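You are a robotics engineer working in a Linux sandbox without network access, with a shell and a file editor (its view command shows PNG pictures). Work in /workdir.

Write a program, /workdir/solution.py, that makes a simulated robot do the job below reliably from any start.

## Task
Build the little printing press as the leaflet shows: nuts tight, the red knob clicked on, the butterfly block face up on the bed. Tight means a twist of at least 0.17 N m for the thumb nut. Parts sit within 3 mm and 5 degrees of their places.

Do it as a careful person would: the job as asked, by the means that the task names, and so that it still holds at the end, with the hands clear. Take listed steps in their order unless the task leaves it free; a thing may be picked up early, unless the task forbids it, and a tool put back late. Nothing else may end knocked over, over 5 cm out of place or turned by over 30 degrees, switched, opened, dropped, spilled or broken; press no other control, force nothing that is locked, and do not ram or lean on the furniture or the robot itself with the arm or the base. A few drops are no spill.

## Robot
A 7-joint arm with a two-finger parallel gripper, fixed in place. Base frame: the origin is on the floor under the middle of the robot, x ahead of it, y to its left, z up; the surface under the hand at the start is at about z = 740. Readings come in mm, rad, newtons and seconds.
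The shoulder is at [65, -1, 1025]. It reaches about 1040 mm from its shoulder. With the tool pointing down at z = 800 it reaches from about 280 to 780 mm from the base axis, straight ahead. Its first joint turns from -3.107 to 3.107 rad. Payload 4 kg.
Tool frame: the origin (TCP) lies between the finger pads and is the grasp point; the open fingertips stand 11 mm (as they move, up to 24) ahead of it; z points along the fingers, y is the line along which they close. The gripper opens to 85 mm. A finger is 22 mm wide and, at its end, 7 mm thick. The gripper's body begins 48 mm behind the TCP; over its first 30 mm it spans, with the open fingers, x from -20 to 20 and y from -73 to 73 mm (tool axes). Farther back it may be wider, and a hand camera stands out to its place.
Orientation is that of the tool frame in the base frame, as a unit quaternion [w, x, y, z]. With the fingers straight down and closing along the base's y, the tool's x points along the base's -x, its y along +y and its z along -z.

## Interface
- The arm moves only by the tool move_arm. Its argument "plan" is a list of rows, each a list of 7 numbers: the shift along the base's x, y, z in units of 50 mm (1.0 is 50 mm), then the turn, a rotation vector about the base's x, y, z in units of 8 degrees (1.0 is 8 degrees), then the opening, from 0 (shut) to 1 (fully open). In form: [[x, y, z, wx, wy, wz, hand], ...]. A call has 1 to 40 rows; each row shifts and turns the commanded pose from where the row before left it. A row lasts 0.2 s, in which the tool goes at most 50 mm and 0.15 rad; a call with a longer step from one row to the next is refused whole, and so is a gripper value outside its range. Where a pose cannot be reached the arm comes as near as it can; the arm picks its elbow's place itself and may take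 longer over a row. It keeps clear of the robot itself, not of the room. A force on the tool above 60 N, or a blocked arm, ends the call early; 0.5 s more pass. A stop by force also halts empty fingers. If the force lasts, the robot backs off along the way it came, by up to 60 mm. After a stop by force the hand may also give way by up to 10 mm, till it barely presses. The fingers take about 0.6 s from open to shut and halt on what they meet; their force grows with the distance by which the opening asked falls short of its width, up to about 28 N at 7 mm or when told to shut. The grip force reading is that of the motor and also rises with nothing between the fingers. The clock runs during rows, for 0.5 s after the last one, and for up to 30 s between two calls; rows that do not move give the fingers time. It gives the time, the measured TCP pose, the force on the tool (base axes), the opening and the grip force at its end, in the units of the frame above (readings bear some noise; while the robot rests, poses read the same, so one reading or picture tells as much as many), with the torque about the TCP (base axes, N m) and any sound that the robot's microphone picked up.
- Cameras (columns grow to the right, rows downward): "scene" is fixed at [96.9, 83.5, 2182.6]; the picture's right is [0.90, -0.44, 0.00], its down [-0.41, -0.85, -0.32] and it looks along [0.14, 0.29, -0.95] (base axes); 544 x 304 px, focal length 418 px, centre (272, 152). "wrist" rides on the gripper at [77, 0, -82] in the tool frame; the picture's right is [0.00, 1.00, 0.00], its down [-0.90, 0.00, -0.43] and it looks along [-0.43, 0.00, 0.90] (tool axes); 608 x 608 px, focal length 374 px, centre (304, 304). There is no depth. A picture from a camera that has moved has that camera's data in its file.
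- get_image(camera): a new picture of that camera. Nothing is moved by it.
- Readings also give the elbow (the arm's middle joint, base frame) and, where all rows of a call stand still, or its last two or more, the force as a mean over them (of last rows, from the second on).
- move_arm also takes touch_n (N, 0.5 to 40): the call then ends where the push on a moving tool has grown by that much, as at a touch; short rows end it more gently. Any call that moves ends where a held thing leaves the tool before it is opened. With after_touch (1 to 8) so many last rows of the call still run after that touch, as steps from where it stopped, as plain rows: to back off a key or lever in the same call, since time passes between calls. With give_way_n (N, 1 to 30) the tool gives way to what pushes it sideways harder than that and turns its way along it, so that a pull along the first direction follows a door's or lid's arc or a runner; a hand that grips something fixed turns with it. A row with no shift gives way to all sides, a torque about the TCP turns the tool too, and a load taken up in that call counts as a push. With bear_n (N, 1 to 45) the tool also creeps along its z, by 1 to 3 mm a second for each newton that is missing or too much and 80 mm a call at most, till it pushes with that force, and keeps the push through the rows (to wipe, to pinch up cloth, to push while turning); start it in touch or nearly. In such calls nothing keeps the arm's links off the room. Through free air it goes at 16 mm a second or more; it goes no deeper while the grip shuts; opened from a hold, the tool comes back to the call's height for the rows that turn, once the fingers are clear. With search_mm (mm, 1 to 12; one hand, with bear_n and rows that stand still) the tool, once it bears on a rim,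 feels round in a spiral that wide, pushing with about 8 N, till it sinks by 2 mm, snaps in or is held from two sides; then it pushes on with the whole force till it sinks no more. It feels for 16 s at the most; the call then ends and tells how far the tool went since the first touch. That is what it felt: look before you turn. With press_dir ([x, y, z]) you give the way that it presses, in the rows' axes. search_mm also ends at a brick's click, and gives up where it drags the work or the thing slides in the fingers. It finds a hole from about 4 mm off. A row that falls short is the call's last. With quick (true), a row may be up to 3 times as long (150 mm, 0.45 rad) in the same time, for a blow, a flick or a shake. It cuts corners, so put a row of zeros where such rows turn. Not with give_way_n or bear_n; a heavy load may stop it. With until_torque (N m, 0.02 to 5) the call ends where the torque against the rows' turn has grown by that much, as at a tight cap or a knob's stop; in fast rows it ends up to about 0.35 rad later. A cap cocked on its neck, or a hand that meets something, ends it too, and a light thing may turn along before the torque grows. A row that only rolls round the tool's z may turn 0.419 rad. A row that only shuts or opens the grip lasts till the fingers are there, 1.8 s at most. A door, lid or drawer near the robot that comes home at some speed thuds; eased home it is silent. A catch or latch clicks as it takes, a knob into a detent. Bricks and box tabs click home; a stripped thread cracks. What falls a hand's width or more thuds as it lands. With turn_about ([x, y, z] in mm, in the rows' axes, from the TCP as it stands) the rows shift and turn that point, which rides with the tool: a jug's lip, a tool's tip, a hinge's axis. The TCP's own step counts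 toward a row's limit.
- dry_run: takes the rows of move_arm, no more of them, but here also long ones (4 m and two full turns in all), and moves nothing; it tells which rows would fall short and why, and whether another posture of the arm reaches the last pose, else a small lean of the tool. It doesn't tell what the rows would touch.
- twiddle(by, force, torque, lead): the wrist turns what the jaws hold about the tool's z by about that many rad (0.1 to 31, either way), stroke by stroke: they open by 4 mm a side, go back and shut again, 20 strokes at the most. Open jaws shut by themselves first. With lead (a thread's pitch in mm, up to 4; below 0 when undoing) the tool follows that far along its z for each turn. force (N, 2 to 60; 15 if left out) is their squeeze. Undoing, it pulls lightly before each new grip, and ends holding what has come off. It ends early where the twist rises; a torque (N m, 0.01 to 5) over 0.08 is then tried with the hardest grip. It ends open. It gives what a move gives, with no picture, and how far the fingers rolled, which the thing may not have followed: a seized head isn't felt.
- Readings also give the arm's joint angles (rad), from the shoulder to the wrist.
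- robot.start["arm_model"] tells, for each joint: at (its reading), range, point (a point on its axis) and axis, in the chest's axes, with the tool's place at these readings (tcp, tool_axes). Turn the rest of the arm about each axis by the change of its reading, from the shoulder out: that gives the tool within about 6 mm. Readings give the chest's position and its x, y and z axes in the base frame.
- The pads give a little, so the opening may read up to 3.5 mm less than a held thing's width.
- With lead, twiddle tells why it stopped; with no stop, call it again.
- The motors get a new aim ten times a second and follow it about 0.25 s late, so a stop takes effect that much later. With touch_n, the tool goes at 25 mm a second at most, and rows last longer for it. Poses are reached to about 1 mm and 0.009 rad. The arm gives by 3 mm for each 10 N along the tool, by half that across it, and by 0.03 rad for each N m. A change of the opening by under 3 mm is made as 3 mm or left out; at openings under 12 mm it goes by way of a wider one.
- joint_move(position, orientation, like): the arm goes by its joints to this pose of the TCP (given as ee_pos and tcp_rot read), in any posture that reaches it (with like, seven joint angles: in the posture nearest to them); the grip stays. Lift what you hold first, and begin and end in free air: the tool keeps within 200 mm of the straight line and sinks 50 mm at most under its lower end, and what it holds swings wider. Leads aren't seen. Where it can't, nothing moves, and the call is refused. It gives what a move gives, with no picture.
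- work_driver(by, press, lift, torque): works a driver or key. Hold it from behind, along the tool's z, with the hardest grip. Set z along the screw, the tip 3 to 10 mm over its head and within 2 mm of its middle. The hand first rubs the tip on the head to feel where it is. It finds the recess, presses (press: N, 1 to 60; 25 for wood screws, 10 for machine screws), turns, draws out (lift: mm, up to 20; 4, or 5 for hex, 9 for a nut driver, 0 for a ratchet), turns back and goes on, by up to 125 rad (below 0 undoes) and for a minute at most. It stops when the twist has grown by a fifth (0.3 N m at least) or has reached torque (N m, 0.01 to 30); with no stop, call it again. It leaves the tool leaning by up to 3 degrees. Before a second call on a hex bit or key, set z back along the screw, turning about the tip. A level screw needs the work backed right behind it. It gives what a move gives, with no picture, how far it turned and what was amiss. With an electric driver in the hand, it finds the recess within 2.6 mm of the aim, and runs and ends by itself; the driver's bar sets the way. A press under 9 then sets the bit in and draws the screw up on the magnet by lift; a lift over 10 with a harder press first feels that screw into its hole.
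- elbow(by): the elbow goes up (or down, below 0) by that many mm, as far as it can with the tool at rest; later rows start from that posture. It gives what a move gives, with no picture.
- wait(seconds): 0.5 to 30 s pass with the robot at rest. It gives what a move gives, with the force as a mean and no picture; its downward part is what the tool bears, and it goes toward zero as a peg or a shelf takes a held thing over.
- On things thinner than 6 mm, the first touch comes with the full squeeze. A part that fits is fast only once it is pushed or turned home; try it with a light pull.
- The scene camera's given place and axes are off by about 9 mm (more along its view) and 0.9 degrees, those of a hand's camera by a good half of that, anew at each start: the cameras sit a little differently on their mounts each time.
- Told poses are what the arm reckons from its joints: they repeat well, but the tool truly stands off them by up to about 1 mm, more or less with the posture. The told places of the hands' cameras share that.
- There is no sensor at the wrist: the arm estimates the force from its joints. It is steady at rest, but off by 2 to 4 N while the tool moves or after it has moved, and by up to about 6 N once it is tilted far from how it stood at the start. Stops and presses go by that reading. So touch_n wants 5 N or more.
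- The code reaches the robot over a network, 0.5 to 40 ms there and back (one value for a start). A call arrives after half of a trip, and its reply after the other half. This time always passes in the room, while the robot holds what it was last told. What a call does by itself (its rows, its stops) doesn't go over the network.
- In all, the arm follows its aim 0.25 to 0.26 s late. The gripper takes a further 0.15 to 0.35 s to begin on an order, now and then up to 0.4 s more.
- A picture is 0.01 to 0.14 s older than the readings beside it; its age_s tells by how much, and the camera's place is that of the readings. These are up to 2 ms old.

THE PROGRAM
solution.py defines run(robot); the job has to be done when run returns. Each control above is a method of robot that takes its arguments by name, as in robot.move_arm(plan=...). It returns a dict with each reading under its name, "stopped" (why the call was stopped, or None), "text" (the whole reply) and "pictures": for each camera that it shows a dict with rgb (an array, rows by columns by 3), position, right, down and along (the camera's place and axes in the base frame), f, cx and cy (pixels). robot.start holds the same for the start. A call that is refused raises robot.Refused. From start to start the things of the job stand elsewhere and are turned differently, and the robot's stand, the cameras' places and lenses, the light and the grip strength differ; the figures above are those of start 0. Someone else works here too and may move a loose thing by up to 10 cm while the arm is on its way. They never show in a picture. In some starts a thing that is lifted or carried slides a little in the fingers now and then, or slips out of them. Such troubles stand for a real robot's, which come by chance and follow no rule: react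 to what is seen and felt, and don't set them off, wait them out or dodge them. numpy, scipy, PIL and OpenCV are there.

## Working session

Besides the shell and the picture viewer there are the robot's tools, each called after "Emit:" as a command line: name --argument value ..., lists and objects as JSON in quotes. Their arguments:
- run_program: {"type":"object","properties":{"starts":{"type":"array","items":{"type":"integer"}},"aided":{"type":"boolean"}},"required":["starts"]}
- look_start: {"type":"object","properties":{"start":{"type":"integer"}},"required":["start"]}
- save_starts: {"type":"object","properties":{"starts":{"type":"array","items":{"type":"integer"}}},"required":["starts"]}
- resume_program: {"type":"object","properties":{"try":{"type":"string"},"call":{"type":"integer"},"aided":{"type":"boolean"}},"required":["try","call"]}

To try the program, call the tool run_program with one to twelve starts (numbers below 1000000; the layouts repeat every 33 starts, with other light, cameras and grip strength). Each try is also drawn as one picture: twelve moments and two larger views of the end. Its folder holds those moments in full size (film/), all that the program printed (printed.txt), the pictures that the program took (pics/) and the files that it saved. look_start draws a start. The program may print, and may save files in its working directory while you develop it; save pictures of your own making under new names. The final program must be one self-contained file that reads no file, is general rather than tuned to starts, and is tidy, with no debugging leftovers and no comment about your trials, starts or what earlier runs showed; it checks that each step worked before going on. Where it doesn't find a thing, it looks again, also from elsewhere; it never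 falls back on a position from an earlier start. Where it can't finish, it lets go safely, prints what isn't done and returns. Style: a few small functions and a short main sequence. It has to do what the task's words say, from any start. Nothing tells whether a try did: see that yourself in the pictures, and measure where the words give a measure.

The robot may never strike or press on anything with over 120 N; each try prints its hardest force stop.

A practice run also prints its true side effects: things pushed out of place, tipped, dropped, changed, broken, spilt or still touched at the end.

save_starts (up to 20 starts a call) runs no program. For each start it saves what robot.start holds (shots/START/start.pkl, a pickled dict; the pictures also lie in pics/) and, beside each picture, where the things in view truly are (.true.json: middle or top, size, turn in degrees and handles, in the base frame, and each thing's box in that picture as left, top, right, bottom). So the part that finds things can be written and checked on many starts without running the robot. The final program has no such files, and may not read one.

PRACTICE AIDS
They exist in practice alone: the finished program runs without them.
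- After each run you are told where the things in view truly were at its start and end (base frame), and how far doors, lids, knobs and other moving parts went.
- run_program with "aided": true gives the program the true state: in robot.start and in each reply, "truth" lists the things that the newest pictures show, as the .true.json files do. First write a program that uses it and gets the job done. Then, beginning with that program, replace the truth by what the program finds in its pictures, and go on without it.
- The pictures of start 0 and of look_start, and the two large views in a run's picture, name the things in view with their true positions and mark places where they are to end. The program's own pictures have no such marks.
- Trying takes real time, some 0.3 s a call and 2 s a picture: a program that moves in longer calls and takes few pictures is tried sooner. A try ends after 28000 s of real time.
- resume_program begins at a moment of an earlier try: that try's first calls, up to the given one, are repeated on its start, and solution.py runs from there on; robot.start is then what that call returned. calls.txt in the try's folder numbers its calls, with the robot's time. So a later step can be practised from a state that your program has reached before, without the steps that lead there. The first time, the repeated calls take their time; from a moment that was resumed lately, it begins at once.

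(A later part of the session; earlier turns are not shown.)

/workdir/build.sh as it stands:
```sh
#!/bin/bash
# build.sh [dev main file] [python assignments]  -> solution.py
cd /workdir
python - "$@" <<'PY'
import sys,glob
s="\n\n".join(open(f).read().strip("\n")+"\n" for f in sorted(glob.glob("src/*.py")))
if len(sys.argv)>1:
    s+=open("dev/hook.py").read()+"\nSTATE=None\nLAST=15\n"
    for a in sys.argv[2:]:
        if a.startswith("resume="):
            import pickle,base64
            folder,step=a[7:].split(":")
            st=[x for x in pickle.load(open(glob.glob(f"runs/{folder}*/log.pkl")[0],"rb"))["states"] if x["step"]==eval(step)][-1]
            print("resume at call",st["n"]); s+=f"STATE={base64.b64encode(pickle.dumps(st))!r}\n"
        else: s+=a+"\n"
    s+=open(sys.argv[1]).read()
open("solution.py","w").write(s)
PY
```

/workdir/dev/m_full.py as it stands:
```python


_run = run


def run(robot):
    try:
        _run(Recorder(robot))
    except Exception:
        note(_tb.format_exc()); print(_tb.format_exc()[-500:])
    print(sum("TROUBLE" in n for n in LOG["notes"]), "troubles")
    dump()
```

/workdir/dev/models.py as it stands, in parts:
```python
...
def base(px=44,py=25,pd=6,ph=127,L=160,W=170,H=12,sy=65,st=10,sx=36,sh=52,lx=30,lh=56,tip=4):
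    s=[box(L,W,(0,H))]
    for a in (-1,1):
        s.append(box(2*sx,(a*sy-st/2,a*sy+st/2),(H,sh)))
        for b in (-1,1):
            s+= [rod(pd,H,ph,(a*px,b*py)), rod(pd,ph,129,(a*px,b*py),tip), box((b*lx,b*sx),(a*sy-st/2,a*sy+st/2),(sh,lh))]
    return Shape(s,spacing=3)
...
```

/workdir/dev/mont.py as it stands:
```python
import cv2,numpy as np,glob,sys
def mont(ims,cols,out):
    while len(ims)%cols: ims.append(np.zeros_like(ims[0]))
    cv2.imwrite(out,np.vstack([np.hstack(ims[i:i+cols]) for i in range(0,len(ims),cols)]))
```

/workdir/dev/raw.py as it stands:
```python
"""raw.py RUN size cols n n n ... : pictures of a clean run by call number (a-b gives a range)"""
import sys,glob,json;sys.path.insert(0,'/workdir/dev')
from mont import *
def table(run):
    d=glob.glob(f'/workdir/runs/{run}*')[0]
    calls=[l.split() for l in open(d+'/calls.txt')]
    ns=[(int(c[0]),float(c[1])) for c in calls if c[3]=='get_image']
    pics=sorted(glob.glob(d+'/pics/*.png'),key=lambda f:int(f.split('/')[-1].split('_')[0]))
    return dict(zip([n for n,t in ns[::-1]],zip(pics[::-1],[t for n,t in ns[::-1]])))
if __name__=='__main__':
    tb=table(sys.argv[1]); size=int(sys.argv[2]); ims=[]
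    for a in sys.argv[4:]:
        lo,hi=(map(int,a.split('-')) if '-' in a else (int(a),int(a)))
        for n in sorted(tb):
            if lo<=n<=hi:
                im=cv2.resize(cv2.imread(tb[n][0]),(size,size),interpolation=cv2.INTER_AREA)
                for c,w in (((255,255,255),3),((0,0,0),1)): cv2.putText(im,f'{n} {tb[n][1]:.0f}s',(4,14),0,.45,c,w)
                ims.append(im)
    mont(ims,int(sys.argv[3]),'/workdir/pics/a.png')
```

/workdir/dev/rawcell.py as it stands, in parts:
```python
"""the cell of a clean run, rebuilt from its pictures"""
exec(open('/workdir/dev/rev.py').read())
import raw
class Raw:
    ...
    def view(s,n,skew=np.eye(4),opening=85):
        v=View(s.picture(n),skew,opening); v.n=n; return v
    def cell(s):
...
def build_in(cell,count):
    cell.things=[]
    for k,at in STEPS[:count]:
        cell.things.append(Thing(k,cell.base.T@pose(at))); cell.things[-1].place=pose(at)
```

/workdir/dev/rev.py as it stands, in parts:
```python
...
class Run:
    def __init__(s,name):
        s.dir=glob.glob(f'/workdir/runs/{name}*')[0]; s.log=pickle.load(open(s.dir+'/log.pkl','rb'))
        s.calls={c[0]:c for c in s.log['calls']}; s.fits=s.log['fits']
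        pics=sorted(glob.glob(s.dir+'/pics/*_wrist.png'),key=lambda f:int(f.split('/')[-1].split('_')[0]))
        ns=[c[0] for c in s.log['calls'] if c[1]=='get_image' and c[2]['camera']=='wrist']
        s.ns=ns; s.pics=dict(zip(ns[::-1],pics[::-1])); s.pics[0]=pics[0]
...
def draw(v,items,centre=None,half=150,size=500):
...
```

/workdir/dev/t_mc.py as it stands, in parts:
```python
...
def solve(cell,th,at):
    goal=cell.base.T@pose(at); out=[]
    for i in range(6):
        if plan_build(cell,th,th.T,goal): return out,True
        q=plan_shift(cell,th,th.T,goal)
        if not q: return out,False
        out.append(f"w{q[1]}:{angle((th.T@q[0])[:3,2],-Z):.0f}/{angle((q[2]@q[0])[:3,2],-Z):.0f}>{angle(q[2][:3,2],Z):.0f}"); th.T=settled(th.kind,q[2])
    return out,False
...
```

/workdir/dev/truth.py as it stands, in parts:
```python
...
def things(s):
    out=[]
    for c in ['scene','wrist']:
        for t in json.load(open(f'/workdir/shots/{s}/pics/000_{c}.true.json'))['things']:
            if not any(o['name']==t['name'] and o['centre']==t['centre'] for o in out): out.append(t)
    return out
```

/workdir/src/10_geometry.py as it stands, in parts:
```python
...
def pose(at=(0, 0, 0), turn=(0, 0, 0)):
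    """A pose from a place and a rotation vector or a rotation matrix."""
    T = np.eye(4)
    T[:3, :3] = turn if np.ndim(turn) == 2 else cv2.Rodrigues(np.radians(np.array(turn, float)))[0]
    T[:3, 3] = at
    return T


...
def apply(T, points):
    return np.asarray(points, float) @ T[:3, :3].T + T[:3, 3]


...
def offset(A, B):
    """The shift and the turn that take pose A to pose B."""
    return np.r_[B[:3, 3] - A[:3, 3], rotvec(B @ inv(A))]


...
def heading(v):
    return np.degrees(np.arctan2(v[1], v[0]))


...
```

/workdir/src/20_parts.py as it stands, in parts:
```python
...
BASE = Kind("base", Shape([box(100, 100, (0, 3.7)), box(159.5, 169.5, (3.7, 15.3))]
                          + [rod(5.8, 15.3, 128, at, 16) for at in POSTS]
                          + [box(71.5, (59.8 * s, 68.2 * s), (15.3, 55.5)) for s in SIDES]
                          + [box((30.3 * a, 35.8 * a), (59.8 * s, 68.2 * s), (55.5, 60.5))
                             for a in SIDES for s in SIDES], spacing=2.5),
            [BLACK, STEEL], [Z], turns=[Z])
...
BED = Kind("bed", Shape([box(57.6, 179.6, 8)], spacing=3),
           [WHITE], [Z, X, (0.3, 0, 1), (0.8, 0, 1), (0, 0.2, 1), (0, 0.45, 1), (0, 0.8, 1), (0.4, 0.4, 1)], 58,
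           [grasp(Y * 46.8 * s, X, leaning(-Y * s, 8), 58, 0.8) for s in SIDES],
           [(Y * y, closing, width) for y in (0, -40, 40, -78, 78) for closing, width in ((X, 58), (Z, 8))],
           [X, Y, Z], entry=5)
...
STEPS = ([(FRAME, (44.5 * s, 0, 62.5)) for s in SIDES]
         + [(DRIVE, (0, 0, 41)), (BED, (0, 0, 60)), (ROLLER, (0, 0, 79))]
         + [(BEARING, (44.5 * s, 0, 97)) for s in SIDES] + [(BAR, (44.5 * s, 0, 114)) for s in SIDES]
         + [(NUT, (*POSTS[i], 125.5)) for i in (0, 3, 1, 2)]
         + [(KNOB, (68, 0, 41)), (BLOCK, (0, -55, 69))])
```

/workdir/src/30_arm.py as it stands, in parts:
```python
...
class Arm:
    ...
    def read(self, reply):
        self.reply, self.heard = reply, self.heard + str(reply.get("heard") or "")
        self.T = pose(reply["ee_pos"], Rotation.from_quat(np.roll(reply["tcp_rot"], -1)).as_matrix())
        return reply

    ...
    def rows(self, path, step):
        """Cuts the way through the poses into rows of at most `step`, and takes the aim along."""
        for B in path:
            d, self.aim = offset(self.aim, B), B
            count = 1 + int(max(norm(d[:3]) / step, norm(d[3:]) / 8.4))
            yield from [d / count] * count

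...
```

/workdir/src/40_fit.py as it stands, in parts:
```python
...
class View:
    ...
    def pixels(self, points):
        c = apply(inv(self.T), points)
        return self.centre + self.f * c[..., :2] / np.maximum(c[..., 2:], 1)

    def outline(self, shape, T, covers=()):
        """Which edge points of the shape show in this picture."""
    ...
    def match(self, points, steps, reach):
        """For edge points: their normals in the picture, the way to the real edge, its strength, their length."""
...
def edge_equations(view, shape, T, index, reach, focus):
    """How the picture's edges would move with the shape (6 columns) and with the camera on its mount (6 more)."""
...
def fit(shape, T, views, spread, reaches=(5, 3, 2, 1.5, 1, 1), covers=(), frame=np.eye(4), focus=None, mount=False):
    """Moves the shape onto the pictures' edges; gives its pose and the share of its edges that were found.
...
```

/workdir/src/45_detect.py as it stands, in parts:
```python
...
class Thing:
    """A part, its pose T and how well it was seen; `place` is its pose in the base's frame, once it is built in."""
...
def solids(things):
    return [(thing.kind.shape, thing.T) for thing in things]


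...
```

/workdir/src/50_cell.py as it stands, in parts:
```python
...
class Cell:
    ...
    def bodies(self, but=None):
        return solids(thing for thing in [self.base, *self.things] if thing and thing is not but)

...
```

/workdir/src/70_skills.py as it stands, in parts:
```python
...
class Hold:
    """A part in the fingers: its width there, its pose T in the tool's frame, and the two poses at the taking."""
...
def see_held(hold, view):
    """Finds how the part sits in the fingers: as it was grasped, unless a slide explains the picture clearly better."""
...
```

View /workdir/pics/a.png

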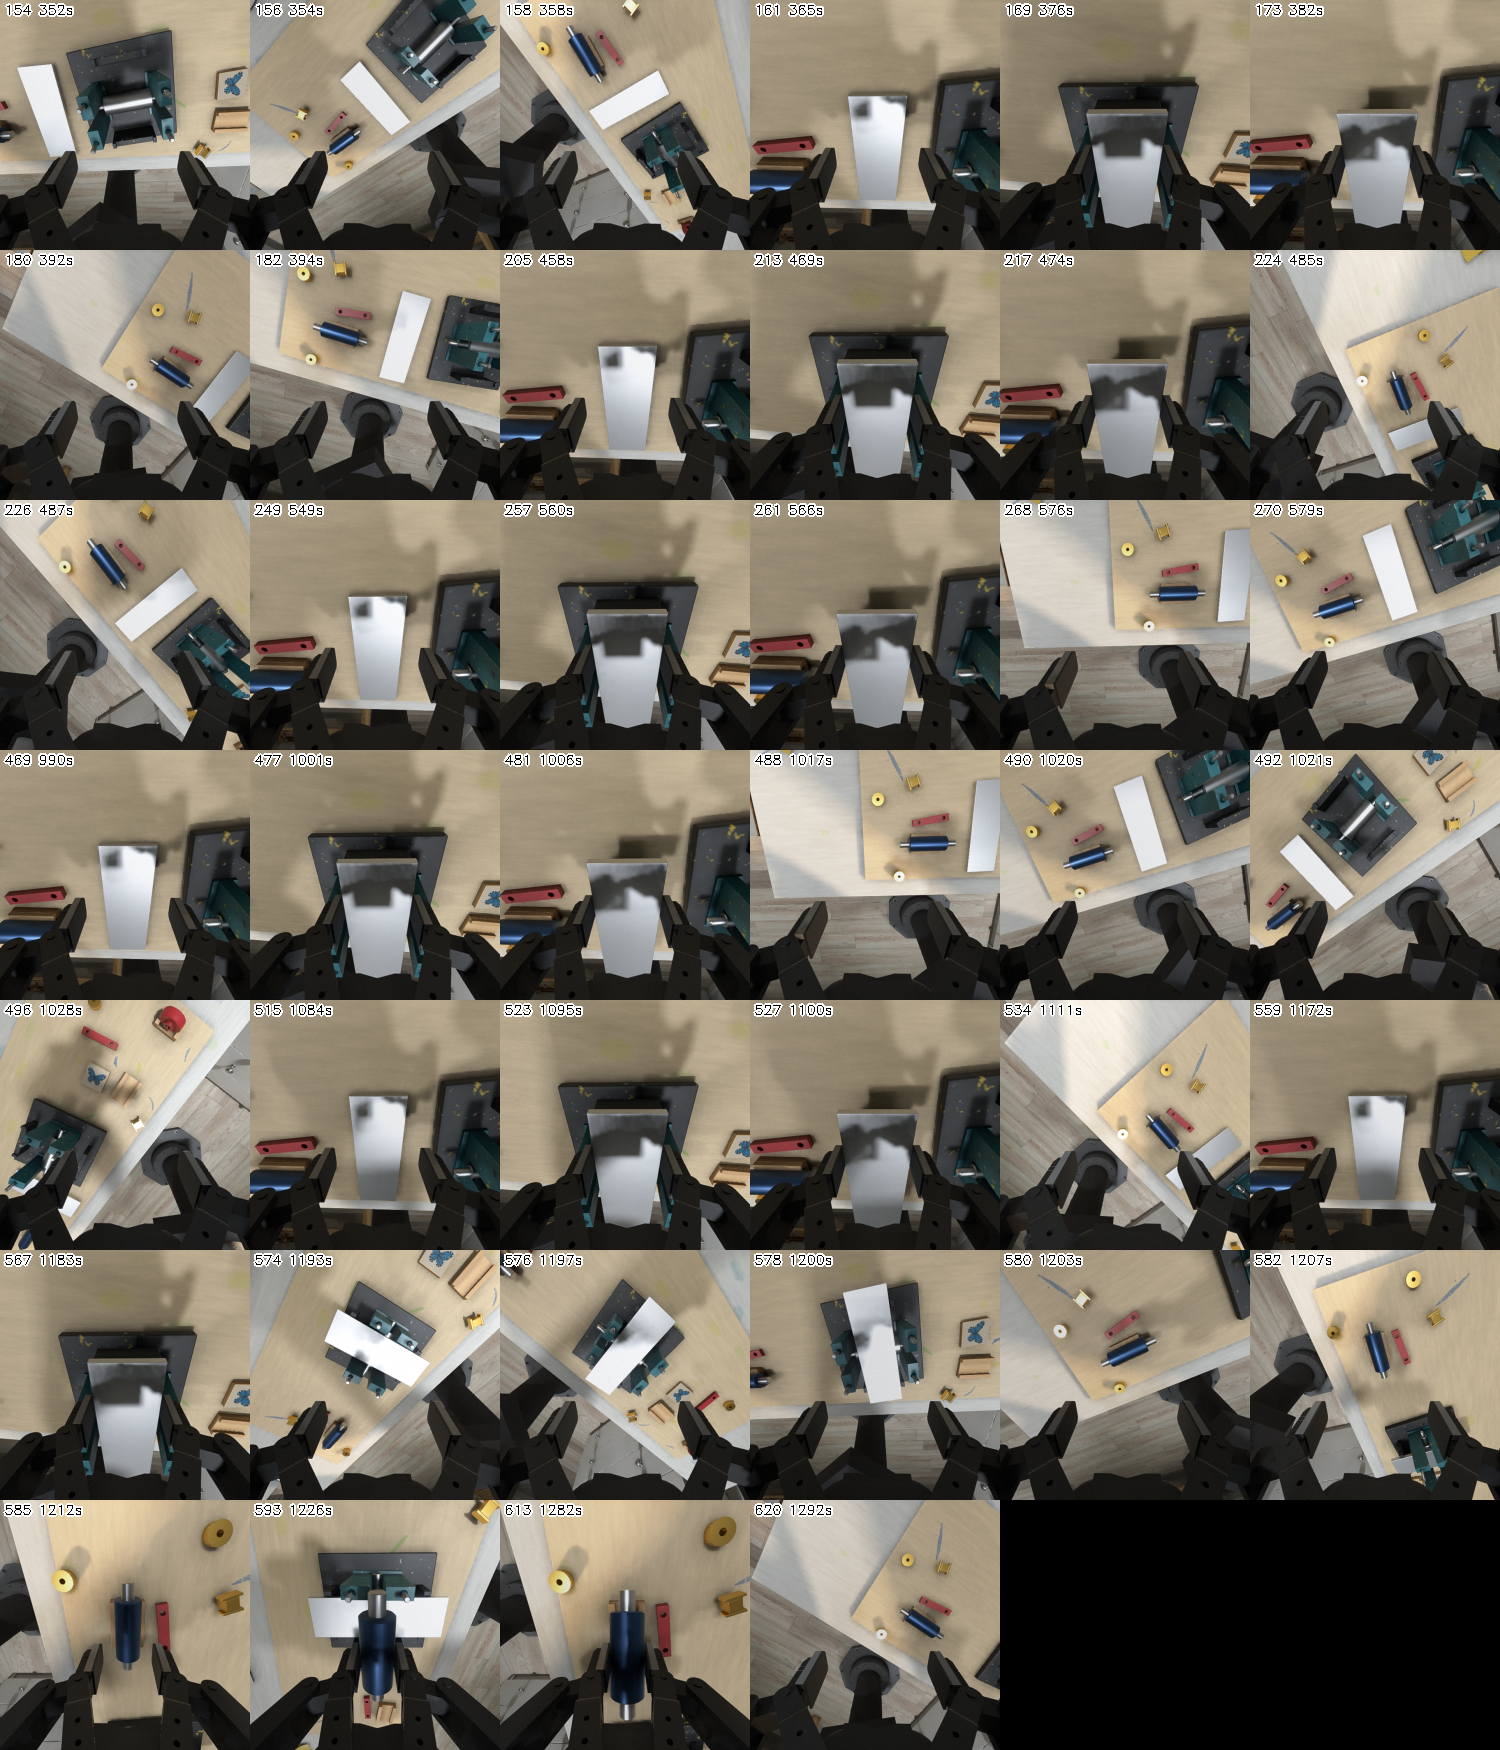

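```bash
cd /workdir && cat > dev/t_x.py <<'E'
exec(open('/workdir/dev/rawcell.py').read())
r=Raw('038_start331'); cell=r.cell(); T0=cell.base.T; print(T0[:3,3],heading(T0[:3,0]))
build_in(cell,3); ims=[]
for n in (169,213,257,523,567):
    v=r.view(n,cell.skew,57); cell.base.T=T0; build_in(cell,3)
    bed=Thing(BED,np.eye(4)); cell.things.append(bed)
    g=BED.grasps[0]
    g=min(BED.grasps,key=lambda g:(v.tool@inv(g))[2,2]*-1)
    cell.hold=Hold(bed,58,inv(g)); q=see_held(cell.hold,v)
    place=pose(dict(STEPS)[BED]); mouth=(T0@place)[:3,3]+Z*(BED.entry+BED.shape.low[2])
    T,qb=fit(BASE.shape,T0,[v],(4,4,.02,.01,.01,.5),covers=cell.bodies(cell.base),focus=mouth)
    T2,qb2=fit(BASE.shape,T0,[v],(4,4,.02,.01,.01,.5),covers=cell.bodies(cell.base))
    print(n,round(q,2),round(qb,2),np.round(offset(T0,T)[[0,1,5]],1),round(qb2,2),np.round(offset(T0,T2)[[0,1,5]],1))
    ims.append(draw(v,[(BASE.shape,T),(BED.shape,bed.T)]+solids(cell.things[:3]),None,304,608))
mont(ims[:2],2,'/workdir/pics/a.png')
E
OMP_NUM_THREADS=1 python dev/t_x.py; grep -h " held\| base " runs/037*/notes.txt runs/028*/notes.txt | awk '$3=="base"{print $4}' | sort -n | head -30 | tr '\n' ' '; echo; grep -h " held " runs/037*/notes.txt runs/028*/notes.txt | sed 's/SLID//' | awk '{print $4}' | sort -n | head -30 | tr '\n' ' '
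```

```text
[496.83 398.28 749.  ] 142.5994458000991
   note held SLID 0.59 [-0.3 -0.  -0. ] 0.84 [ 1.2 -3.9  0. ]
169 0.84 0.77 [0.1 0.1 0. ] 0.77 [0.1 0.1 0. ]
   note held SLID 0.59 [-0.3 -0.  -0. ] 0.84 [ 1.  -3.4  0. ]
213 0.84 0.79 [0. 0. 0.] 0.78 [0. 0. 0.]
   note held SLID 0.58 [-0.4 -0.  -0. ] 0.83 [ 0.9 -3.6  0. ]
257 0.83 0.78 [0.2 0.1 0. ] 0.78 [0.1 0.1 0. ]
   note held SLID 0.56 [-0.4 -0.  -0. ] 0.87 [ 0.9 -3.1  0.5]
523 0.87 0.79 [ 0.2  0.2 -0. ] 0.78 [ 0.2  0.2 -0. ]
   note held SLID 0.66 [ 0.2 -0.   0. ] 0.83 [ 0.8 -1.8 -0.1]
567 0.83 0.78 [0.  0.1 0. ] 0.77 [0.  0.1 0. ]
0.39 0.43 0.46 0.54 0.55 0.55 0.55 0.56 0.56 0.57 0.57 0.57 0.57 0.58 0.58 0.58 0.58 0.59 0.59 0.6 0.6 0.6 0.6 0.6 0.6 0.6 0.6 0.6 0.6 0.6 
bearing bearing bearing bearing bearing bearing bearing bed bed side thumb thumb thumb thumb thumb thumb 0.38 0.39 0.42 0.43 0.45 0.47 0.48 0.49 0.49 0.51 0.51 0.52 0.52 0.52 
```

View /workdir/pics/a.png

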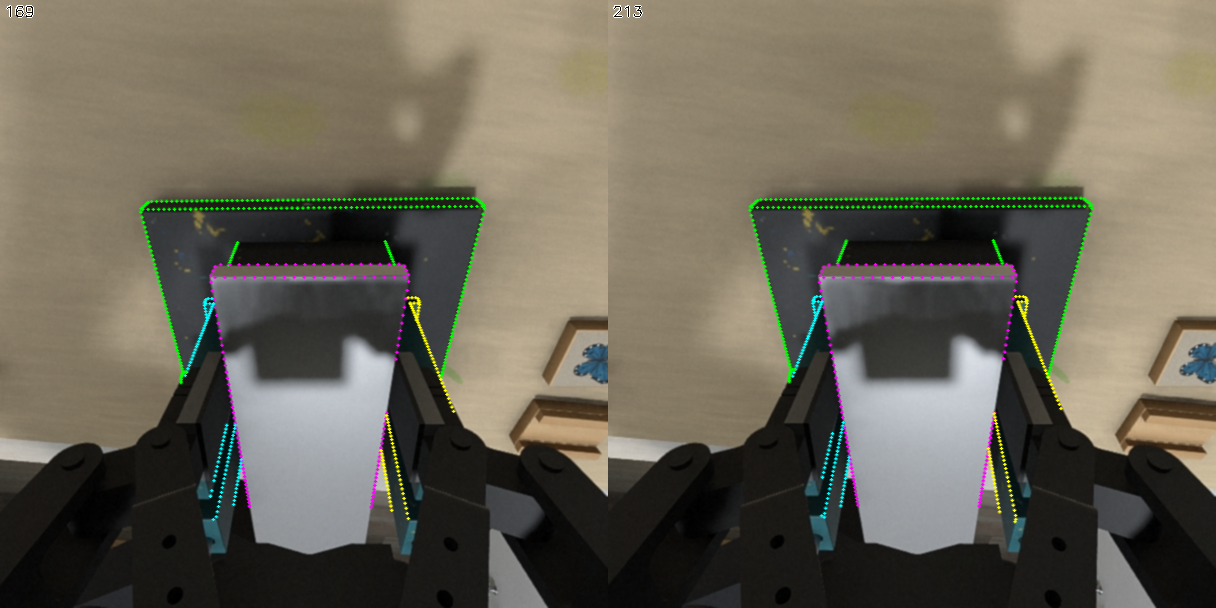

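```bash
cd /workdir && for d in runs/037* runs/028*; do echo -n "$(basename $d) "; grep -B2 -m1 "insert bed" $d/notes.txt | cut -d' ' -f3- | tr '\n' '|' | cut -c1-200; echo; done; ./build.sh dev/m_full.py
```

```text
037_start307 held  0.79 [-0.2 -0.  -0. ] 0.84 [ 0.2 -0.5 -0. ]|base 0.75 [0.1 0.4 0. ]|insert bed 0 -0.1 [ 0.4  0.  -0.1  0.1  0.1  0.1] [-0.3, 1.0, 0.4] |

037_start309 held SLID 0.63 [-0.3 -0.   0. ] 0.86 [ 0.2 -2.  -0.4]|base 0.76 [ 0.3  0.4 -0. ]|insert bed 0 1.6 [ 0.5 -0.2  1.6 -0.2  0.2 -0.1] [0.1, 0.9, -0.8] |

037_start311 held  0.72 [ 0.2 -0.   0. ] 0.80 [ 0.3 -0.6  0.3]|base 0.67 [ 0.2 -0.  -0. ]|insert bed 0 -0.0 [ 0.4 -0.1 -0.  -0.  -0.2  0.3] [0.5, 0.8, -0.9] |

037_start313 held  0.72 [-0.4 -0.  -0. ] 0.80 [-0.  -0.6  0.1]|base 0.74 [ 0.4  0.1 -0.1]|insert bed 0 -0.1 [ 0.3 -0.3 -0.1  0.1  0.1  0.1] [-0.7, -2.2, 0.8] |

037_start315 held  0.75 [-0.5 -0.   0. ] 0.82 [-0.4 -0.7 -0.2]|base 0.69 [ 0.   0.1 -0. ]|insert bed 0 -0.1 [ 0.4 -0.2 -0.1 -0.1  0.1  0.2] [-1.7, -1.5, 0.6] |

037_start317 held  0.78 [ 0.1 -0.   0. ] 0.82 [ 0.4 -0.3  0.1]|base 0.72 [0.2 0.2 0. ]|insert bed 0 2.4 [ 0.5  0.5  2.4  0.  -0.3  0. ] [0.4, 0.1, 3.3] |

037_start319 held SLID 0.69 [-0.4 -0.   0. ] 0.82 [-0.2 -1.3 -0.5]|base 0.77 [ 0.4  0.3 -0. ]|insert bed 0 0.6 [ 0.   0.5  0.6 -0.3  0.2 -0.1] [-0.5, 2.4, 3.6] |

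037_start321 held SLID 0.54 [-0.9 -0.  -0. ] 0.81 [ 0.3 -1.7  0.6]|base 0.63 [ 0.1  0.2 -0. ]|insert bed 0 0.2 [-0.4  0.1  0.2  0.2 -0.2 -0.1] [0.1, 2.9, -1.7] |

037_start323 held  0.82 [-0.1 -0.   0. ] 0.87 [ 0.1 -0.6 -0.1]|base 0.77 [ 0.4  0.1 -0. ]|insert bed 0 -0.1 [ 0.2  0.3 -0.1  0.   0.1  0.1] [1.3, 0.5, -2.1] |

037_start325 held SLID 0.75 [ 0.4 -0.   0. ] 0.86 [ 0.6 -0.8 -0.1]|base 0.73 [ 0.2  0.3 -0. ]|insert bed 0 0.6 [ 0.3  0.2  0.6 -0.   0.1  0. ] [0.6, -0.3, 1.6] |

028_start264 held SLID 0.61 [-1.1  0.   0. ] 0.87 [0.1 1.7 2.6]|base 0.73 [-0.   0.3  0. ]|insert bed 0 0.4 [ 0.2  0.   0.4  0.  -0.2  0.2] [-0.3, 1.5, 4.1] |

028_start272 held  0.79 [-0. -0.  0.] 0.84 [ 0.1 -0.6 -0.2]|base 0.73 [-0.4 -1.   0. ]|insert bed 0 -0.1 [ 0.3  0.7 -0.1  0.  -0.1  0.2] [-0.8, -0.3, -2.6] |

028_start273 held  0.77 [-0.5 -0.   0. ] 0.85 [-0.2 -0.7 -0. ]|base 0.78 [0.2 0.1 0. ]|insert bed 0 -0.2 [-0.4 -0.  -0.2 -0.1  0.1 -0.1] [1.2, 2.8, 4.6] |

028_start274 held  0.74 [-0.8 -0.   0. ] 0.83 [-0.4 -0.8  0.1]|base 0.71 [0.1 0.1 0.1]|insert bed 0 3.1 [ 0.6  0.7  3.1 -0.3 -0.1 -0.2] [-0.7, -0.1, -2.0] |

028_start278 held SLID 0.65 [-2.9 -0.  -0. ] 0.89 [-2.3 -1.1  0.4]|base 0.64 [ 0.   0.2 -0. ]|insert bed 0 0.3 [-0.7  0.2  0.3  0.1 -0.3  0. ] [-2.3, 1.3, -1.0] |

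028_start281 held  0.81 [-0.6 -0.  -0. ] 0.84 [-0.6 -0.5 -0.2]|base 0.75 [ 0.3  0.4 -0. ]|insert bed 0 2.9 [ 0.2  0.7  2.9  0.  -0.  -0.3] [-0.8, 0.0, -0.7] |

028_start282 held  0.78 [-0.4 -0.   0. ] 0.84 [-0.4 -0.6 -0.2]|base 0.69 [ 0.4  0.1 -0. ]|insert bed 0 -0.1 [ 0.  -0.2 -0.1 -0.1 -0.1 -0.3] [-1.2, 0.2, -0.9] |

028_start284 held  0.84 [-0.2 -0.   0. ] 0.87 [-0.1 -0.4 -0. ]|base 0.75 [-0.1  0.3  0. ]|insert bed 0 -0.1 [ 0.4 -0.3 -0.1 -0.   0.   0.1] [0.1, -2.3, -1.3] |

028_start291 held  0.81 [-0.2 -0.   0. ] 0.85 [ 0.2 -0.4  0.1]|base 0.75 [ 0.3  0.3 -0. ]|insert bed 0 -0.0 [-0.3  0.2 -0.   0.1  0.  -0. ] [-1.0, -1.1, 2.8] |

028_start292 held SLID 0.69 [-0.5 -0.   0. ] 0.81 [-0.1 -0.9  0.1]|base 0.7 [0.2 0.1 0. ]|insert bed 0 0.7 [ 0.1  0.4  0.7 -0.  -0.   0.1] [2.3, 2.7, 1.8] |
```

Emit:
run_program --starts '[330,331]' --aided true

```text
start 330: the program ran to its end; ended at 1799 s after 613 calls; force stops 0; side effects: none; picture: runs/039_start330/film.png
truly, at the start (base frame, mm): press base middle [291.0, 455.0, 813.0], turned -22.0 degrees; side frame middle [149.0, 655.0, 795.0], turned 103.0 degrees; bearing block middle [97.0, 698.0, 760.0], turned -175.0 degrees; bridge bar middle [170.0, 777.0, 752.0], turned -54.0 degrees; side frame middle [465.0, 420.0, 795.0], turned -39.0 degrees; bearing block middle [534.0, 375.0, 760.0], turned -12.0 degrees; bridge bar middle [319.0, 220.0, 754.0], turned -143.0 degrees; drive roller middle [353.0, 252.0, 774.0], turned -134.0 degrees; top roller middle [10.0, 567.0, 774.0], turned -133.0 degrees; press bed middle [118.0, 501.0, 753.0], turned -41.0 degrees; butterfly printing block middle [580.0, 296.0, 754.0], turned -112.0 degrees; thumb nut middle [9.0, 748.0, 755.0],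 turned 0.0 degrees; thumb nut middle [-12.0, 516.0, 755.0], turned 43.0 degrees; thumb nut middle [499.0, 301.0, 755.0], turned -177.0 degrees; thumb nut middle [422.0, 354.0, 755.0], turned 92.0 degrees; drive knob middle [454.0, 160.0, 781.0], turned -133.0 degrees
truly, at the end (base frame, mm): press base middle [292.0, 455.0, 813.0], turned -22.0 degrees; side frame middle [251.0, 472.0, 811.0], turned 158.0 degrees; bearing block middle [251.0, 472.0, 846.0], turned 158.0 degrees; bridge bar middle [332.0, 438.0, 863.0], turned 158.0 degrees; side frame middle [332.0, 439.0, 811.0], turned -22.0 degrees; bearing block middle [333.0, 439.0, 846.0], turned -22.0 degrees; bridge bar middle [250.0, 472.0, 863.0], turned -22.0 degrees; drive roller middle [298.0, 454.0, 790.0], turned -112.0 degrees; top roller middle [291.0, 455.0, 828.0], turned 68.0 degrees; press bed middle [292.0, 456.0, 809.0], turned -22.0 degrees; butterfly printing block middle [271.0, 405.0, 818.0], turned -22.0 degrees; thumb nut middle [323.0, 416.0, 874.0], turned 172.0 degrees; thumb nut middle [260.0, 495.0, 874.0], turned 41.0 degrees; thumb nut middle [342.0, 462.0, 874.0], turned -176.0 degrees; thumb nut middle [241.0, 449.0, 874.0], turned 93.0 degrees; press board middle [258.0, 453.0, 753.0], turned -43.0 degrees
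1 troubles

start 331: the program ran to its end; ended at 2051 s after 741 calls; force stops 0; side effects: none; picture: runs/039_start331/film.png
truly, at the start (base frame, mm): press base middle [497.0, 398.0, 813.0], turned 143.0 degrees; side frame middle [607.0, 552.0, 795.0], turned 82.0 degrees; bearing block middle [325.0, 649.0, 760.0], turned 155.0 degrees; bridge bar middle [305.0, 574.0, 754.0], turned 54.0 degrees; side frame middle [754.0, 360.0, 795.0], turned 130.0 degrees; bearing block middle [515.0, 211.0, 760.0], turned 110.0 degrees; bridge bar middle [697.0, 255.0, 754.0], turned -36.0 degrees; drive roller middle [596.0, 220.0, 774.0], turned -136.0 degrees; top roller middle [266.0, 549.0, 774.0], turned -136.0 degrees; press bed middle [372.0, 478.0, 753.0], turned -43.0 degrees; butterfly printing block middle [629.0, 281.0, 754.0], turned -128.0 degrees; thumb nut middle [260.0, 678.0, 755.0], turned 171.0 degrees; thumb nut middle [179.0, 537.0, 755.0], turned -91.0 degrees; thumb nut middle [752.0, 124.0, 755.0], turned 20.0 degrees; thumb nut middle [758.0, 250.0, 755.0], turned 173.0 degrees; drive knob middle [693.0, 123.0, 781.0], turned -135.0 degrees
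truly, at the end (base frame, mm): press base middle [497.0, 398.0, 813.0], turned 143.0 degrees; side frame middle [533.0, 371.0, 811.0], turned 142.0 degrees; bearing block middle [461.0, 426.0, 846.0], turned 143.0 degrees; bridge bar middle [461.0, 425.0, 863.0], turned -37.0 degrees; side frame middle [461.0, 426.0, 811.0], turned -37.0 degrees; bearing block middle [533.0, 371.0, 846.0], turned 142.0 degrees; bridge bar middle [532.0, 371.0, 863.0], turned -37.0 degrees; drive roller middle [492.0, 402.0, 790.0], turned 53.0 degrees; top roller middle [496.0, 399.0, 828.0], turned 53.0 degrees; press bed middle [496.0, 398.0, 809.0], turned -37.0 degrees; butterfly printing block middle [532.0, 443.0, 818.0], turned 143.0 degrees; thumb nut middle [477.0, 445.0, 874.0], turned 130.0 degrees; thumb nut middle [447.0, 405.0, 874.0], turned -132.0 degrees; thumb nut middle [517.0, 351.0, 874.0], turned 37.0 degrees; thumb nut middle [548.0, 391.0, 874.0], turned -31.0 degrees; drive knob middle [446.0, 437.0, 790.0], turned 53.0 degrees
3 troubles
```

```bash
cd /workdir; grep -n "TROUBLE" runs/039*/notes.txt; sed -n '/examine bed/,/examine top/p' runs/039_start331/notes.txt | head -60 | cut -c1-170; echo; sed -n '/stub/,$p' runs/039_start330/notes.txt | head -16 | cut -c1-170; grep -h "held" runs/039_start331/notes.txt | cut -c1-100
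```

```text
runs/039_start330/notes.txt:189:560 t1721 TROUBLE butterfly block stopped in row 9: the held thing left the tool; the commanded pose is now the measured one
runs/039_start331/notes.txt:52:165 t353 TROUBLE bed the bed sits badly in the fingers
runs/039_start331/notes.txt:61:209 t432 TROUBLE bed the bed sits badly in the fingers
runs/039_start331/notes.txt:88:297 t592 TROUBLE bearing block the bearing block is no longer where it was
154 t335 examine bed bed 0.82 404 [ 0.  -0.  -0.1] 0
154 t335 likenesses [(404, 0, 0), (402, 0, 0)]
154 t335 levelled 0 0.82 0.81
157 t341 last look 0.74 [-0.3 -0.3  0.  -0.   0.  -0.1]
165 t353 held SLID 0.57 [ 0.3 -0.  -0. ] 0.83 [ 1.5 -3.3  0. ]
165 t353 base 0.79 [0.  0.3 0. ]
165 t353 TROUBLE bed the bed sits badly in the fingers
169 t358 held  0.68 [ 0.3  0.  -0. ] 0.70 [ 0.1  0.2 -0.1]
194 t389 found 15
198 t414 examine bed bed 0.83 409 [0.1 0.1 0.1] 0
198 t414 likenesses [(411, 0, 0), (409, 0, 2), (409, 0, 0)]
198 t414 levelled 0 0.83 0.82
201 t421 last look 0.72 [-0.2 -0.3 -0.  -0.   0.  -0.1]
209 t432 held SLID 0.59 [ 0.6 -0.  -0. ] 0.84 [ 1.8 -3.1 -0.1]
209 t432 base 0.8 [0.3 0.1 0. ]
209 t432 TROUBLE bed the bed sits badly in the fingers
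213 t439 held  0.73 [ 0.1  0.  -0. ] 0.73 [-0.1  0.3 -0. ]
238 t470 found 15
242 t499 examine bed bed 0.82 405 [-0.  -0.1  0.1] 0
242 t499 likenesses [(407, 0, 0), (405, 0, 0)]
242 t499 levelled 0 0.82 0.82
245 t505 last look 0.74 [-0.1 -0.1  0.  -0.   0.  -0.1]
253 t517 held SLID 0.58 [-0.2 -0.   0. ] 0.85 [ 0.9 -2.9  0.1]
253 t517 base 0.77 [ 0.3  0.4 -0. ]
255 t520 insert bed 0 2.9 [ 0.2  0.8  2.9 -0.2  0.   0. ] [1.0, -0.8, -1.8] 
262 t531 base 0.8 [-0.1 -0.3  0. ]
262 t531 centre [ 0.5  0.9  0.  -0.   0.   0.1] 0.78 2
264 t534 base 0.79 [ 0.3 -0.  -0. ]
264 t534 SEATED bed [ 0.5  0.9  0.6 -0.3 -0.1  0.1] 0.92 1.7
268 t540 examine top roller top roller 0.79 195 [ 0.1 -0.   0.4] 0

515 t1646 stub [ 0.3  0.8  0.5  0.  -0.   0. ]
522 t1657 examine knob knob 0.51 45 [-0.3  0.4 -0. ] 0
522 t1657 likenesses [(75, 0, 2), (74, 0, 2), (47, 0, 0), (46, 0, 0)]
522 t1657 levelled 0 0.59 0
526 t1668 last look 0.58 [ 0.1  0.4 -0.   0.   0.   0.1]
534 t1680 held  0.58 [-0.5 -0.   0. ] 0.65 [-1.8 -1.4 22. ]
534 t1680 base 0.59 [-0.2  0.   0.1]
536 t1683 insert knob 0 0.4 [ 0.3 -0.3 -0.3  0.1 -0.  -0.1] [3.4, -1.1, -1.4] 
537 t1684 push 12 -0.7 [8.5, -4.2, -1.8] snap
538 t1685 pull -0.6 [-0.2, -1.1, -0.7] snap
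543 t1692 base 0.86 [ 1.  -0.2 -0. ]
543 t1692 SEATED knob [-0.1  1.2  0.   0.  -0.9 -0. ] 0.77 1.3
550 t1703 examine butterfly block butterfly block 0.62 136 [ 0.2  0.2 -1. ] 0
550 t1703 likenesses [(136, 0, 0), (84, 2, 2), (84, 2, 1), (84, 2, 0), (55, 0, 1), (50, 0, 1)]
550 t1703 levelled 0 0.62 0.61
554 t1711 last look 0.66 [-0.1 -0.  -0.   0.   0.   0.1]
54 t150 held SLID 0.60 [ 0.3 -0.  -0. ] 0.83 [ 0.8 -1.8 -0. ]
73 t180 held SLID 0.52 [-0.7 -0.   0. ] 0.75 [ 1.2 -2.   0.2]
100 t236 held SLID 0.58 [ 0.3 -0.  -0. ] 0.74 [-0.  -2.2 -2.1]
119 t267 held SLID 0.55 [-0.3 -0.   0. ] 0.80 [ 0.9 -1.6  0.2]
143 t314 held SLID 0.43 [-0.3 -0.   0. ] 0.72 [ 2.3 -4.6  0.7]
165 t353 held SLID 0.57 [ 0.3 -0.  -0. ] 0.83 [ 1.5 -3.3  0. ]
169 t358 held  0.68 [ 0.3  0.  -0. ] 0.70 [ 0.1  0.2 -0.1]
209 t432 held SLID 0.59 [ 0.6 -0.  -0. ] 0.84 [ 1.8 -3.1 -0.1]
213 t439 held  0.73 [ 0.1  0.  -0. ] 0.73 [-0.1  0.3 -0. ]
253 t517 held SLID 0.58 [-0.2 -0.   0. ] 0.85 [ 0.9 -2.9  0.1]
279 t559 held SLID 0.46 [ 0.5 -0.   0. ] 0.76 [ 1.7 -3.5  0.8]
337 t668 held  0.72 [-0.9 -0.   0. ] 0.79 [ 0.5 -2.1 -0.2]
363 t709 held  0.75 [-0.9 -0.   0. ] 0.80 [ 0.2 -1.6 -0.3]
388 t745 held SLID 0.62 [ 0.2 -0.  -0. ] 0.73 [ 1.8 -3.1  0.7]
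413 t785 held  0.80 [-0.6 -0.  -0. ] 0.86 [ 0.9 -2.1 -0.1]
436 t820 held SLID 0.63 [-0.3 -0.  -0. ] 0.79 [ 1.3 -2.9  0.6]
461 t872 held  0.71 [-0.9 -0.  -0. ] 0.79 [ 0.5 -2.1  0.1]
484 t907 held SLID 0.64 [-0.5 -0.  -0. ] 0.75 [ 1.  -2.3 -0.1]
529 t1159 held SLID 0.63 [-0.2 -0.  -0. ] 0.74 [ 1.3 -2.4 -0.3]
580 t1428 held SLID 0.67 [ 0. -0. -0.] 0.77 [ 1.5 -2.3 -0.2]
625 t1682 held  0.61 [-0.7 -0.  -0. ] 0.67 [ 1.  -2.4  0.4]
673 t1938 held SLID 0.47 [-0.8  0.  -0. ] 0.67 [ 1.7 -3.9 -2.8]
703 t1995 held SLID 0.57 [-0.9 -0.  -0. ] 0.70 [ 0.7 -2.5  1.1]
727 t2033 held  0.56 [-1. -0. -0.] 0.64 [ 1.6 -2.8  1. ]
```

```bash
cd /workdir && cat > dev/t_x.py <<'E'
exec(open('/workdir/dev/rev.py').read())
from multiprocessing import Pool
import re
cv2.setNumThreads(1)
def one(name):
    r=Run(name); s=r.log['states'][0]; ns=[m for m in r.ns if m<=s['n']][-17:]
    held=[]
    for l in r.log['notes']:
        if ' held ' in l:
            a=re.findall(r'\[([^\]]*)\]',l); held.append(np.array(a[1].split(),float))
    held=np.median(held,axis=0)
    views=[r.view(m,skew=s['skew']) for m in ns]; T=s['base']; rows=[]
    for v in views:
        idx=v.outline(BASE.shape,T)
        if not len(idx): continue
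        E=edge_equations(v,BASE.shape,T,idx,1,None)
        pts=apply(T,BASE.shape.points[idx]); normal=v.match(pts,BASE.shape.steps[idx]@T[:3,:3].T,1)[0]
        d=v.pixels(pts)-v.centre; rad=(normal*d).sum(1)
        rows.append(np.c_[E[:,:12],rad/100,rad*(d**2).sum(1)/v.f**2/100,E[:,12:]])
    R=np.concatenate(rows); gap,st,ln=R[:,-3:].T; out=[]
    for cols in ([0,1,5,6,7,8,9,10,11],[0,1,5,6,7,8,9,10,11,12],[0,1,5,6,7,8,9,10,11,12,13],[0,1,2,3,4,5,6,7,8,9,10,11]):
        A=R[:,cols]; x=np.zeros(len(cols))
        for _ in range(8):
            w=st*ln/4/(1+((A@x-gap)/.6)**2); x=np.linalg.solve(A.T@(A*w[:,None])+1e-3*np.eye(len(cols)),A.T@(w*gap))
        full=dict(zip(cols,x)); out.append(f"q{(st*ln*np.exp(-.5*(A@x-gap)**2)).sum()/ln.sum():.3f} cz{full[8]:+.1f}"+''.join(f" {k}{full[c]:+.2f}" for k,c in (('f',12),('k',13),('z',2)) if c in full))
    return f"{name} f={views[0].f:.0f} skew {np.round(s['skew'][:3,3],1)} held {np.round(held[:2],1)} "+' | '.join(out)
ds=[d.split('/')[-1] for p in ('039','037','028') for d in sorted(glob.glob(f'/workdir/runs/{p}*')) if glob.glob(d+'/log.pkl')]
for l in Pool(2).imap(one,ds): print(l)
E
OMP_NUM_THREADS=1 python dev/t_x.py
```

```text
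multiprocessing.pool.RemoteTraceback: 
"""
Traceback (most recent call last):
  File "/workdir/dev/t_x.py", line 10, in one
    a=re.findall(r'\[([^\]]*)\]',l); held.append(np.array(a[1].split(),float))
                                                          ~^^^
IndexError: list index out of range
"""

The above exception was the direct cause of the following exception:

Traceback (most recent call last):
  File "/workdir/dev/t_x.py", line 28, in <module>
    for l in Pool(2).imap(one,ds): print(l)
             ~~~~~~~~~~~~^^^^^^^^
IndexError: list index out of range
```

```bash
cd /workdir && sed -i "s/if ' held ' in l:/if l.split()[2]=='held':/" dev/t_x.py && OMP_NUM_THREADS=1 python dev/t_x.py
```

```text
039_start330 f=374 skew [ 1.6 -0.4 -0.9] held [-0.2 -0. ] q0.755 cz-0.0 | q0.755 cz+0.1 f-0.05 | q0.755 cz+0.1 f-0.07 k+0.05 | q0.756 cz+0.3 z-0.36
039_start331 f=374 skew [  0.5   0.5 -15.2] held [ 1.  -2.3] q0.790 cz+0.0 | q0.790 cz+0.5 f-0.17 | q0.790 cz+0.5 f-0.16 k-0.01 | q0.793 cz+0.6 z-0.69
037_start307 f=374 skew [ 6.4 -3.3  2.7] held [ 0.2 -0.2] q0.799 cz+0.0 | q0.799 cz+0.4 f-0.16 | q0.799 cz+0.4 f-0.21 k+0.14 | q0.800 cz+0.2 z-0.26
037_start309 f=374 skew [  6.2  -0.8 -14. ] held [ 0.5 -1.4] q0.789 cz-0.0 | q0.789 cz-0.4 f+0.15 | q0.789 cz-0.5 f+0.21 k-0.10 | q0.790 cz-0.0 z+0.06
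037_start311 f=374 skew [-0.4  0.3 -4.8] held [ 0.  -0.2] q0.715 cz+0.0 | q0.715 cz+0.1 f-0.04 | q0.715 cz+0.1 f-0.01 k-0.06 | q0.717 cz+0.1 z-0.05
037_start313 f=374 skew [ 0.9  1.6 14.1] held [-0.2 -0.4] q0.727 cz+0.0 | q0.728 cz-0.3 f+0.13 | q0.728 cz-0.3 f+0.08 k+0.14 | q0.729 cz+0.0 z+0.00
037_start315 f=374 skew [-5.8 -0.4 -3.6] held [-0.1 -0.3] q0.751 cz-0.0 | q0.752 cz+1.0 f-0.35 | q0.752 cz+1.0 f-0.43 k+0.19 | q0.760 cz+0.8 z-1.03
037_start317 f=374 skew [ 2.2 -1.5  9.4] held [ 0.1 -0.3] q0.793 cz-0.0 | q0.794 cz+0.8 f-0.30 | q0.794 cz+0.8 f-0.36 k+0.16 | q0.795 cz+0.4 z-0.57
037_start319 f=374 skew [ 1.4  0.8 -9. ] held [-0.1  0.1] q0.772 cz+0.0 | q0.772 cz+0.6 f-0.20 | q0.772 cz+0.6 f-0.24 k+0.08 | q0.775 cz+0.5 z-0.61
037_start321 f=374 skew [-0.4 -1.1 10.4] held [0.1 0.1] q0.735 cz+0.0 | q0.735 cz+0.4 f-0.15 | q0.736 cz+0.5 f-0.23 k+0.16 | q0.749 cz+1.1 z-1.34
037_start323 f=374 skew [ 0.1  5.2 -4.4] held [0.  0.2] q0.793 cz+0.0 | q0.793 cz+0.4 f-0.16 | q0.794 cz+0.5 f-0.24 k+0.18 | q0.797 cz+0.3 z-0.33
037_start325 f=374 skew [ 2.7  0.2 -2.4] held [0.5 0.1] q0.773 cz+0.0 | q0.773 cz-0.4 f+0.17 | q0.773 cz-0.4 f+0.14 k+0.06 | q0.775 cz-0.3 z+0.42
028_start264 f=374 skew [ 2.3  4.8 -3.6] held [ 0.2 -0.2] q0.790 cz+0.0 | q0.790 cz+0.3 f-0.11 | q0.790 cz+0.3 f-0.08 k-0.07 | q0.793 cz+0.3 z-0.47
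028_start272 f=374 skew [-1.1  5.4 -6.6] held [ 0.3 -0.4] q0.816 cz-0.0 | q0.819 cz+1.2 f-0.45 | q0.820 cz+1.2 f-0.49 k+0.10 | q0.821 cz+0.6 z-0.79
028_start273 f=374 skew [ 4.2  0.3 -4.2] held [-0.2 -0.6] q0.763 cz-0.0 | q0.768 cz+1.8 f-0.66 | q0.768 cz+2.0 f-0.74 k+0.14 | q0.779 cz+1.4 z-1.66
028_start274 f=374 skew [-6.9  0.9 -8.7] held [-0.5  0.4] q0.760 cz-0.0 | q0.762 cz+0.8 f-0.28 | q0.762 cz+0.8 f-0.30 k+0.04 | q0.767 cz+0.6 z-0.82
028_start278 f=374 skew [ 1.8  7.7 -3.6] held [-1.4 -0.8] q0.810 cz+0.0 | q0.810 cz+0.5 f-0.19 | q0.811 cz+0.5 f-0.16 k-0.06 | q0.812 cz+0.3 z-0.40
028_start281 f=374 skew [3.6 4.8 1.6] held [ 0.  -0.3] q0.797 cz+0.0 | q0.799 cz+0.9 f-0.32 | q0.799 cz+0.9 f-0.39 k+0.18 | q0.799 cz+0.4 z-0.50
028_start282 f=374 skew [-0.6  3.5 -2.1] held [0.1 0.1] q0.760 cz-0.0 | q0.760 cz+0.2 f-0.07 | q0.761 cz+0.2 f-0.15 k+0.27 | q0.765 cz+0.4 z-0.51
028_start284 f=374 skew [ 3.   3.3 -2.9] held [-0.1  0.2] q0.750 cz+0.0 | q0.752 cz+0.8 f-0.31 | q0.753 cz+0.9 f-0.39 k+0.21 | q0.761 cz+0.7 z-0.98
028_start291 f=374 skew [ 0.2 -4.2 -0.8] held [ 0.  -0.2] q0.825 cz-0.0 | q0.826 cz+0.7 f-0.25 | q0.826 cz+0.7 f-0.30 k+0.13 | q0.826 cz+0.3 z-0.37
028_start292 f=374 skew [-0.9 -1.4 -6.1] held [-0.7  0.6] q0.742 cz-0.0 | q0.742 cz+0.6 f-0.22 | q0.742 cz+0.6 f-0.24 k+0.06 | q0.744 cz+0.4 z-0.55
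```

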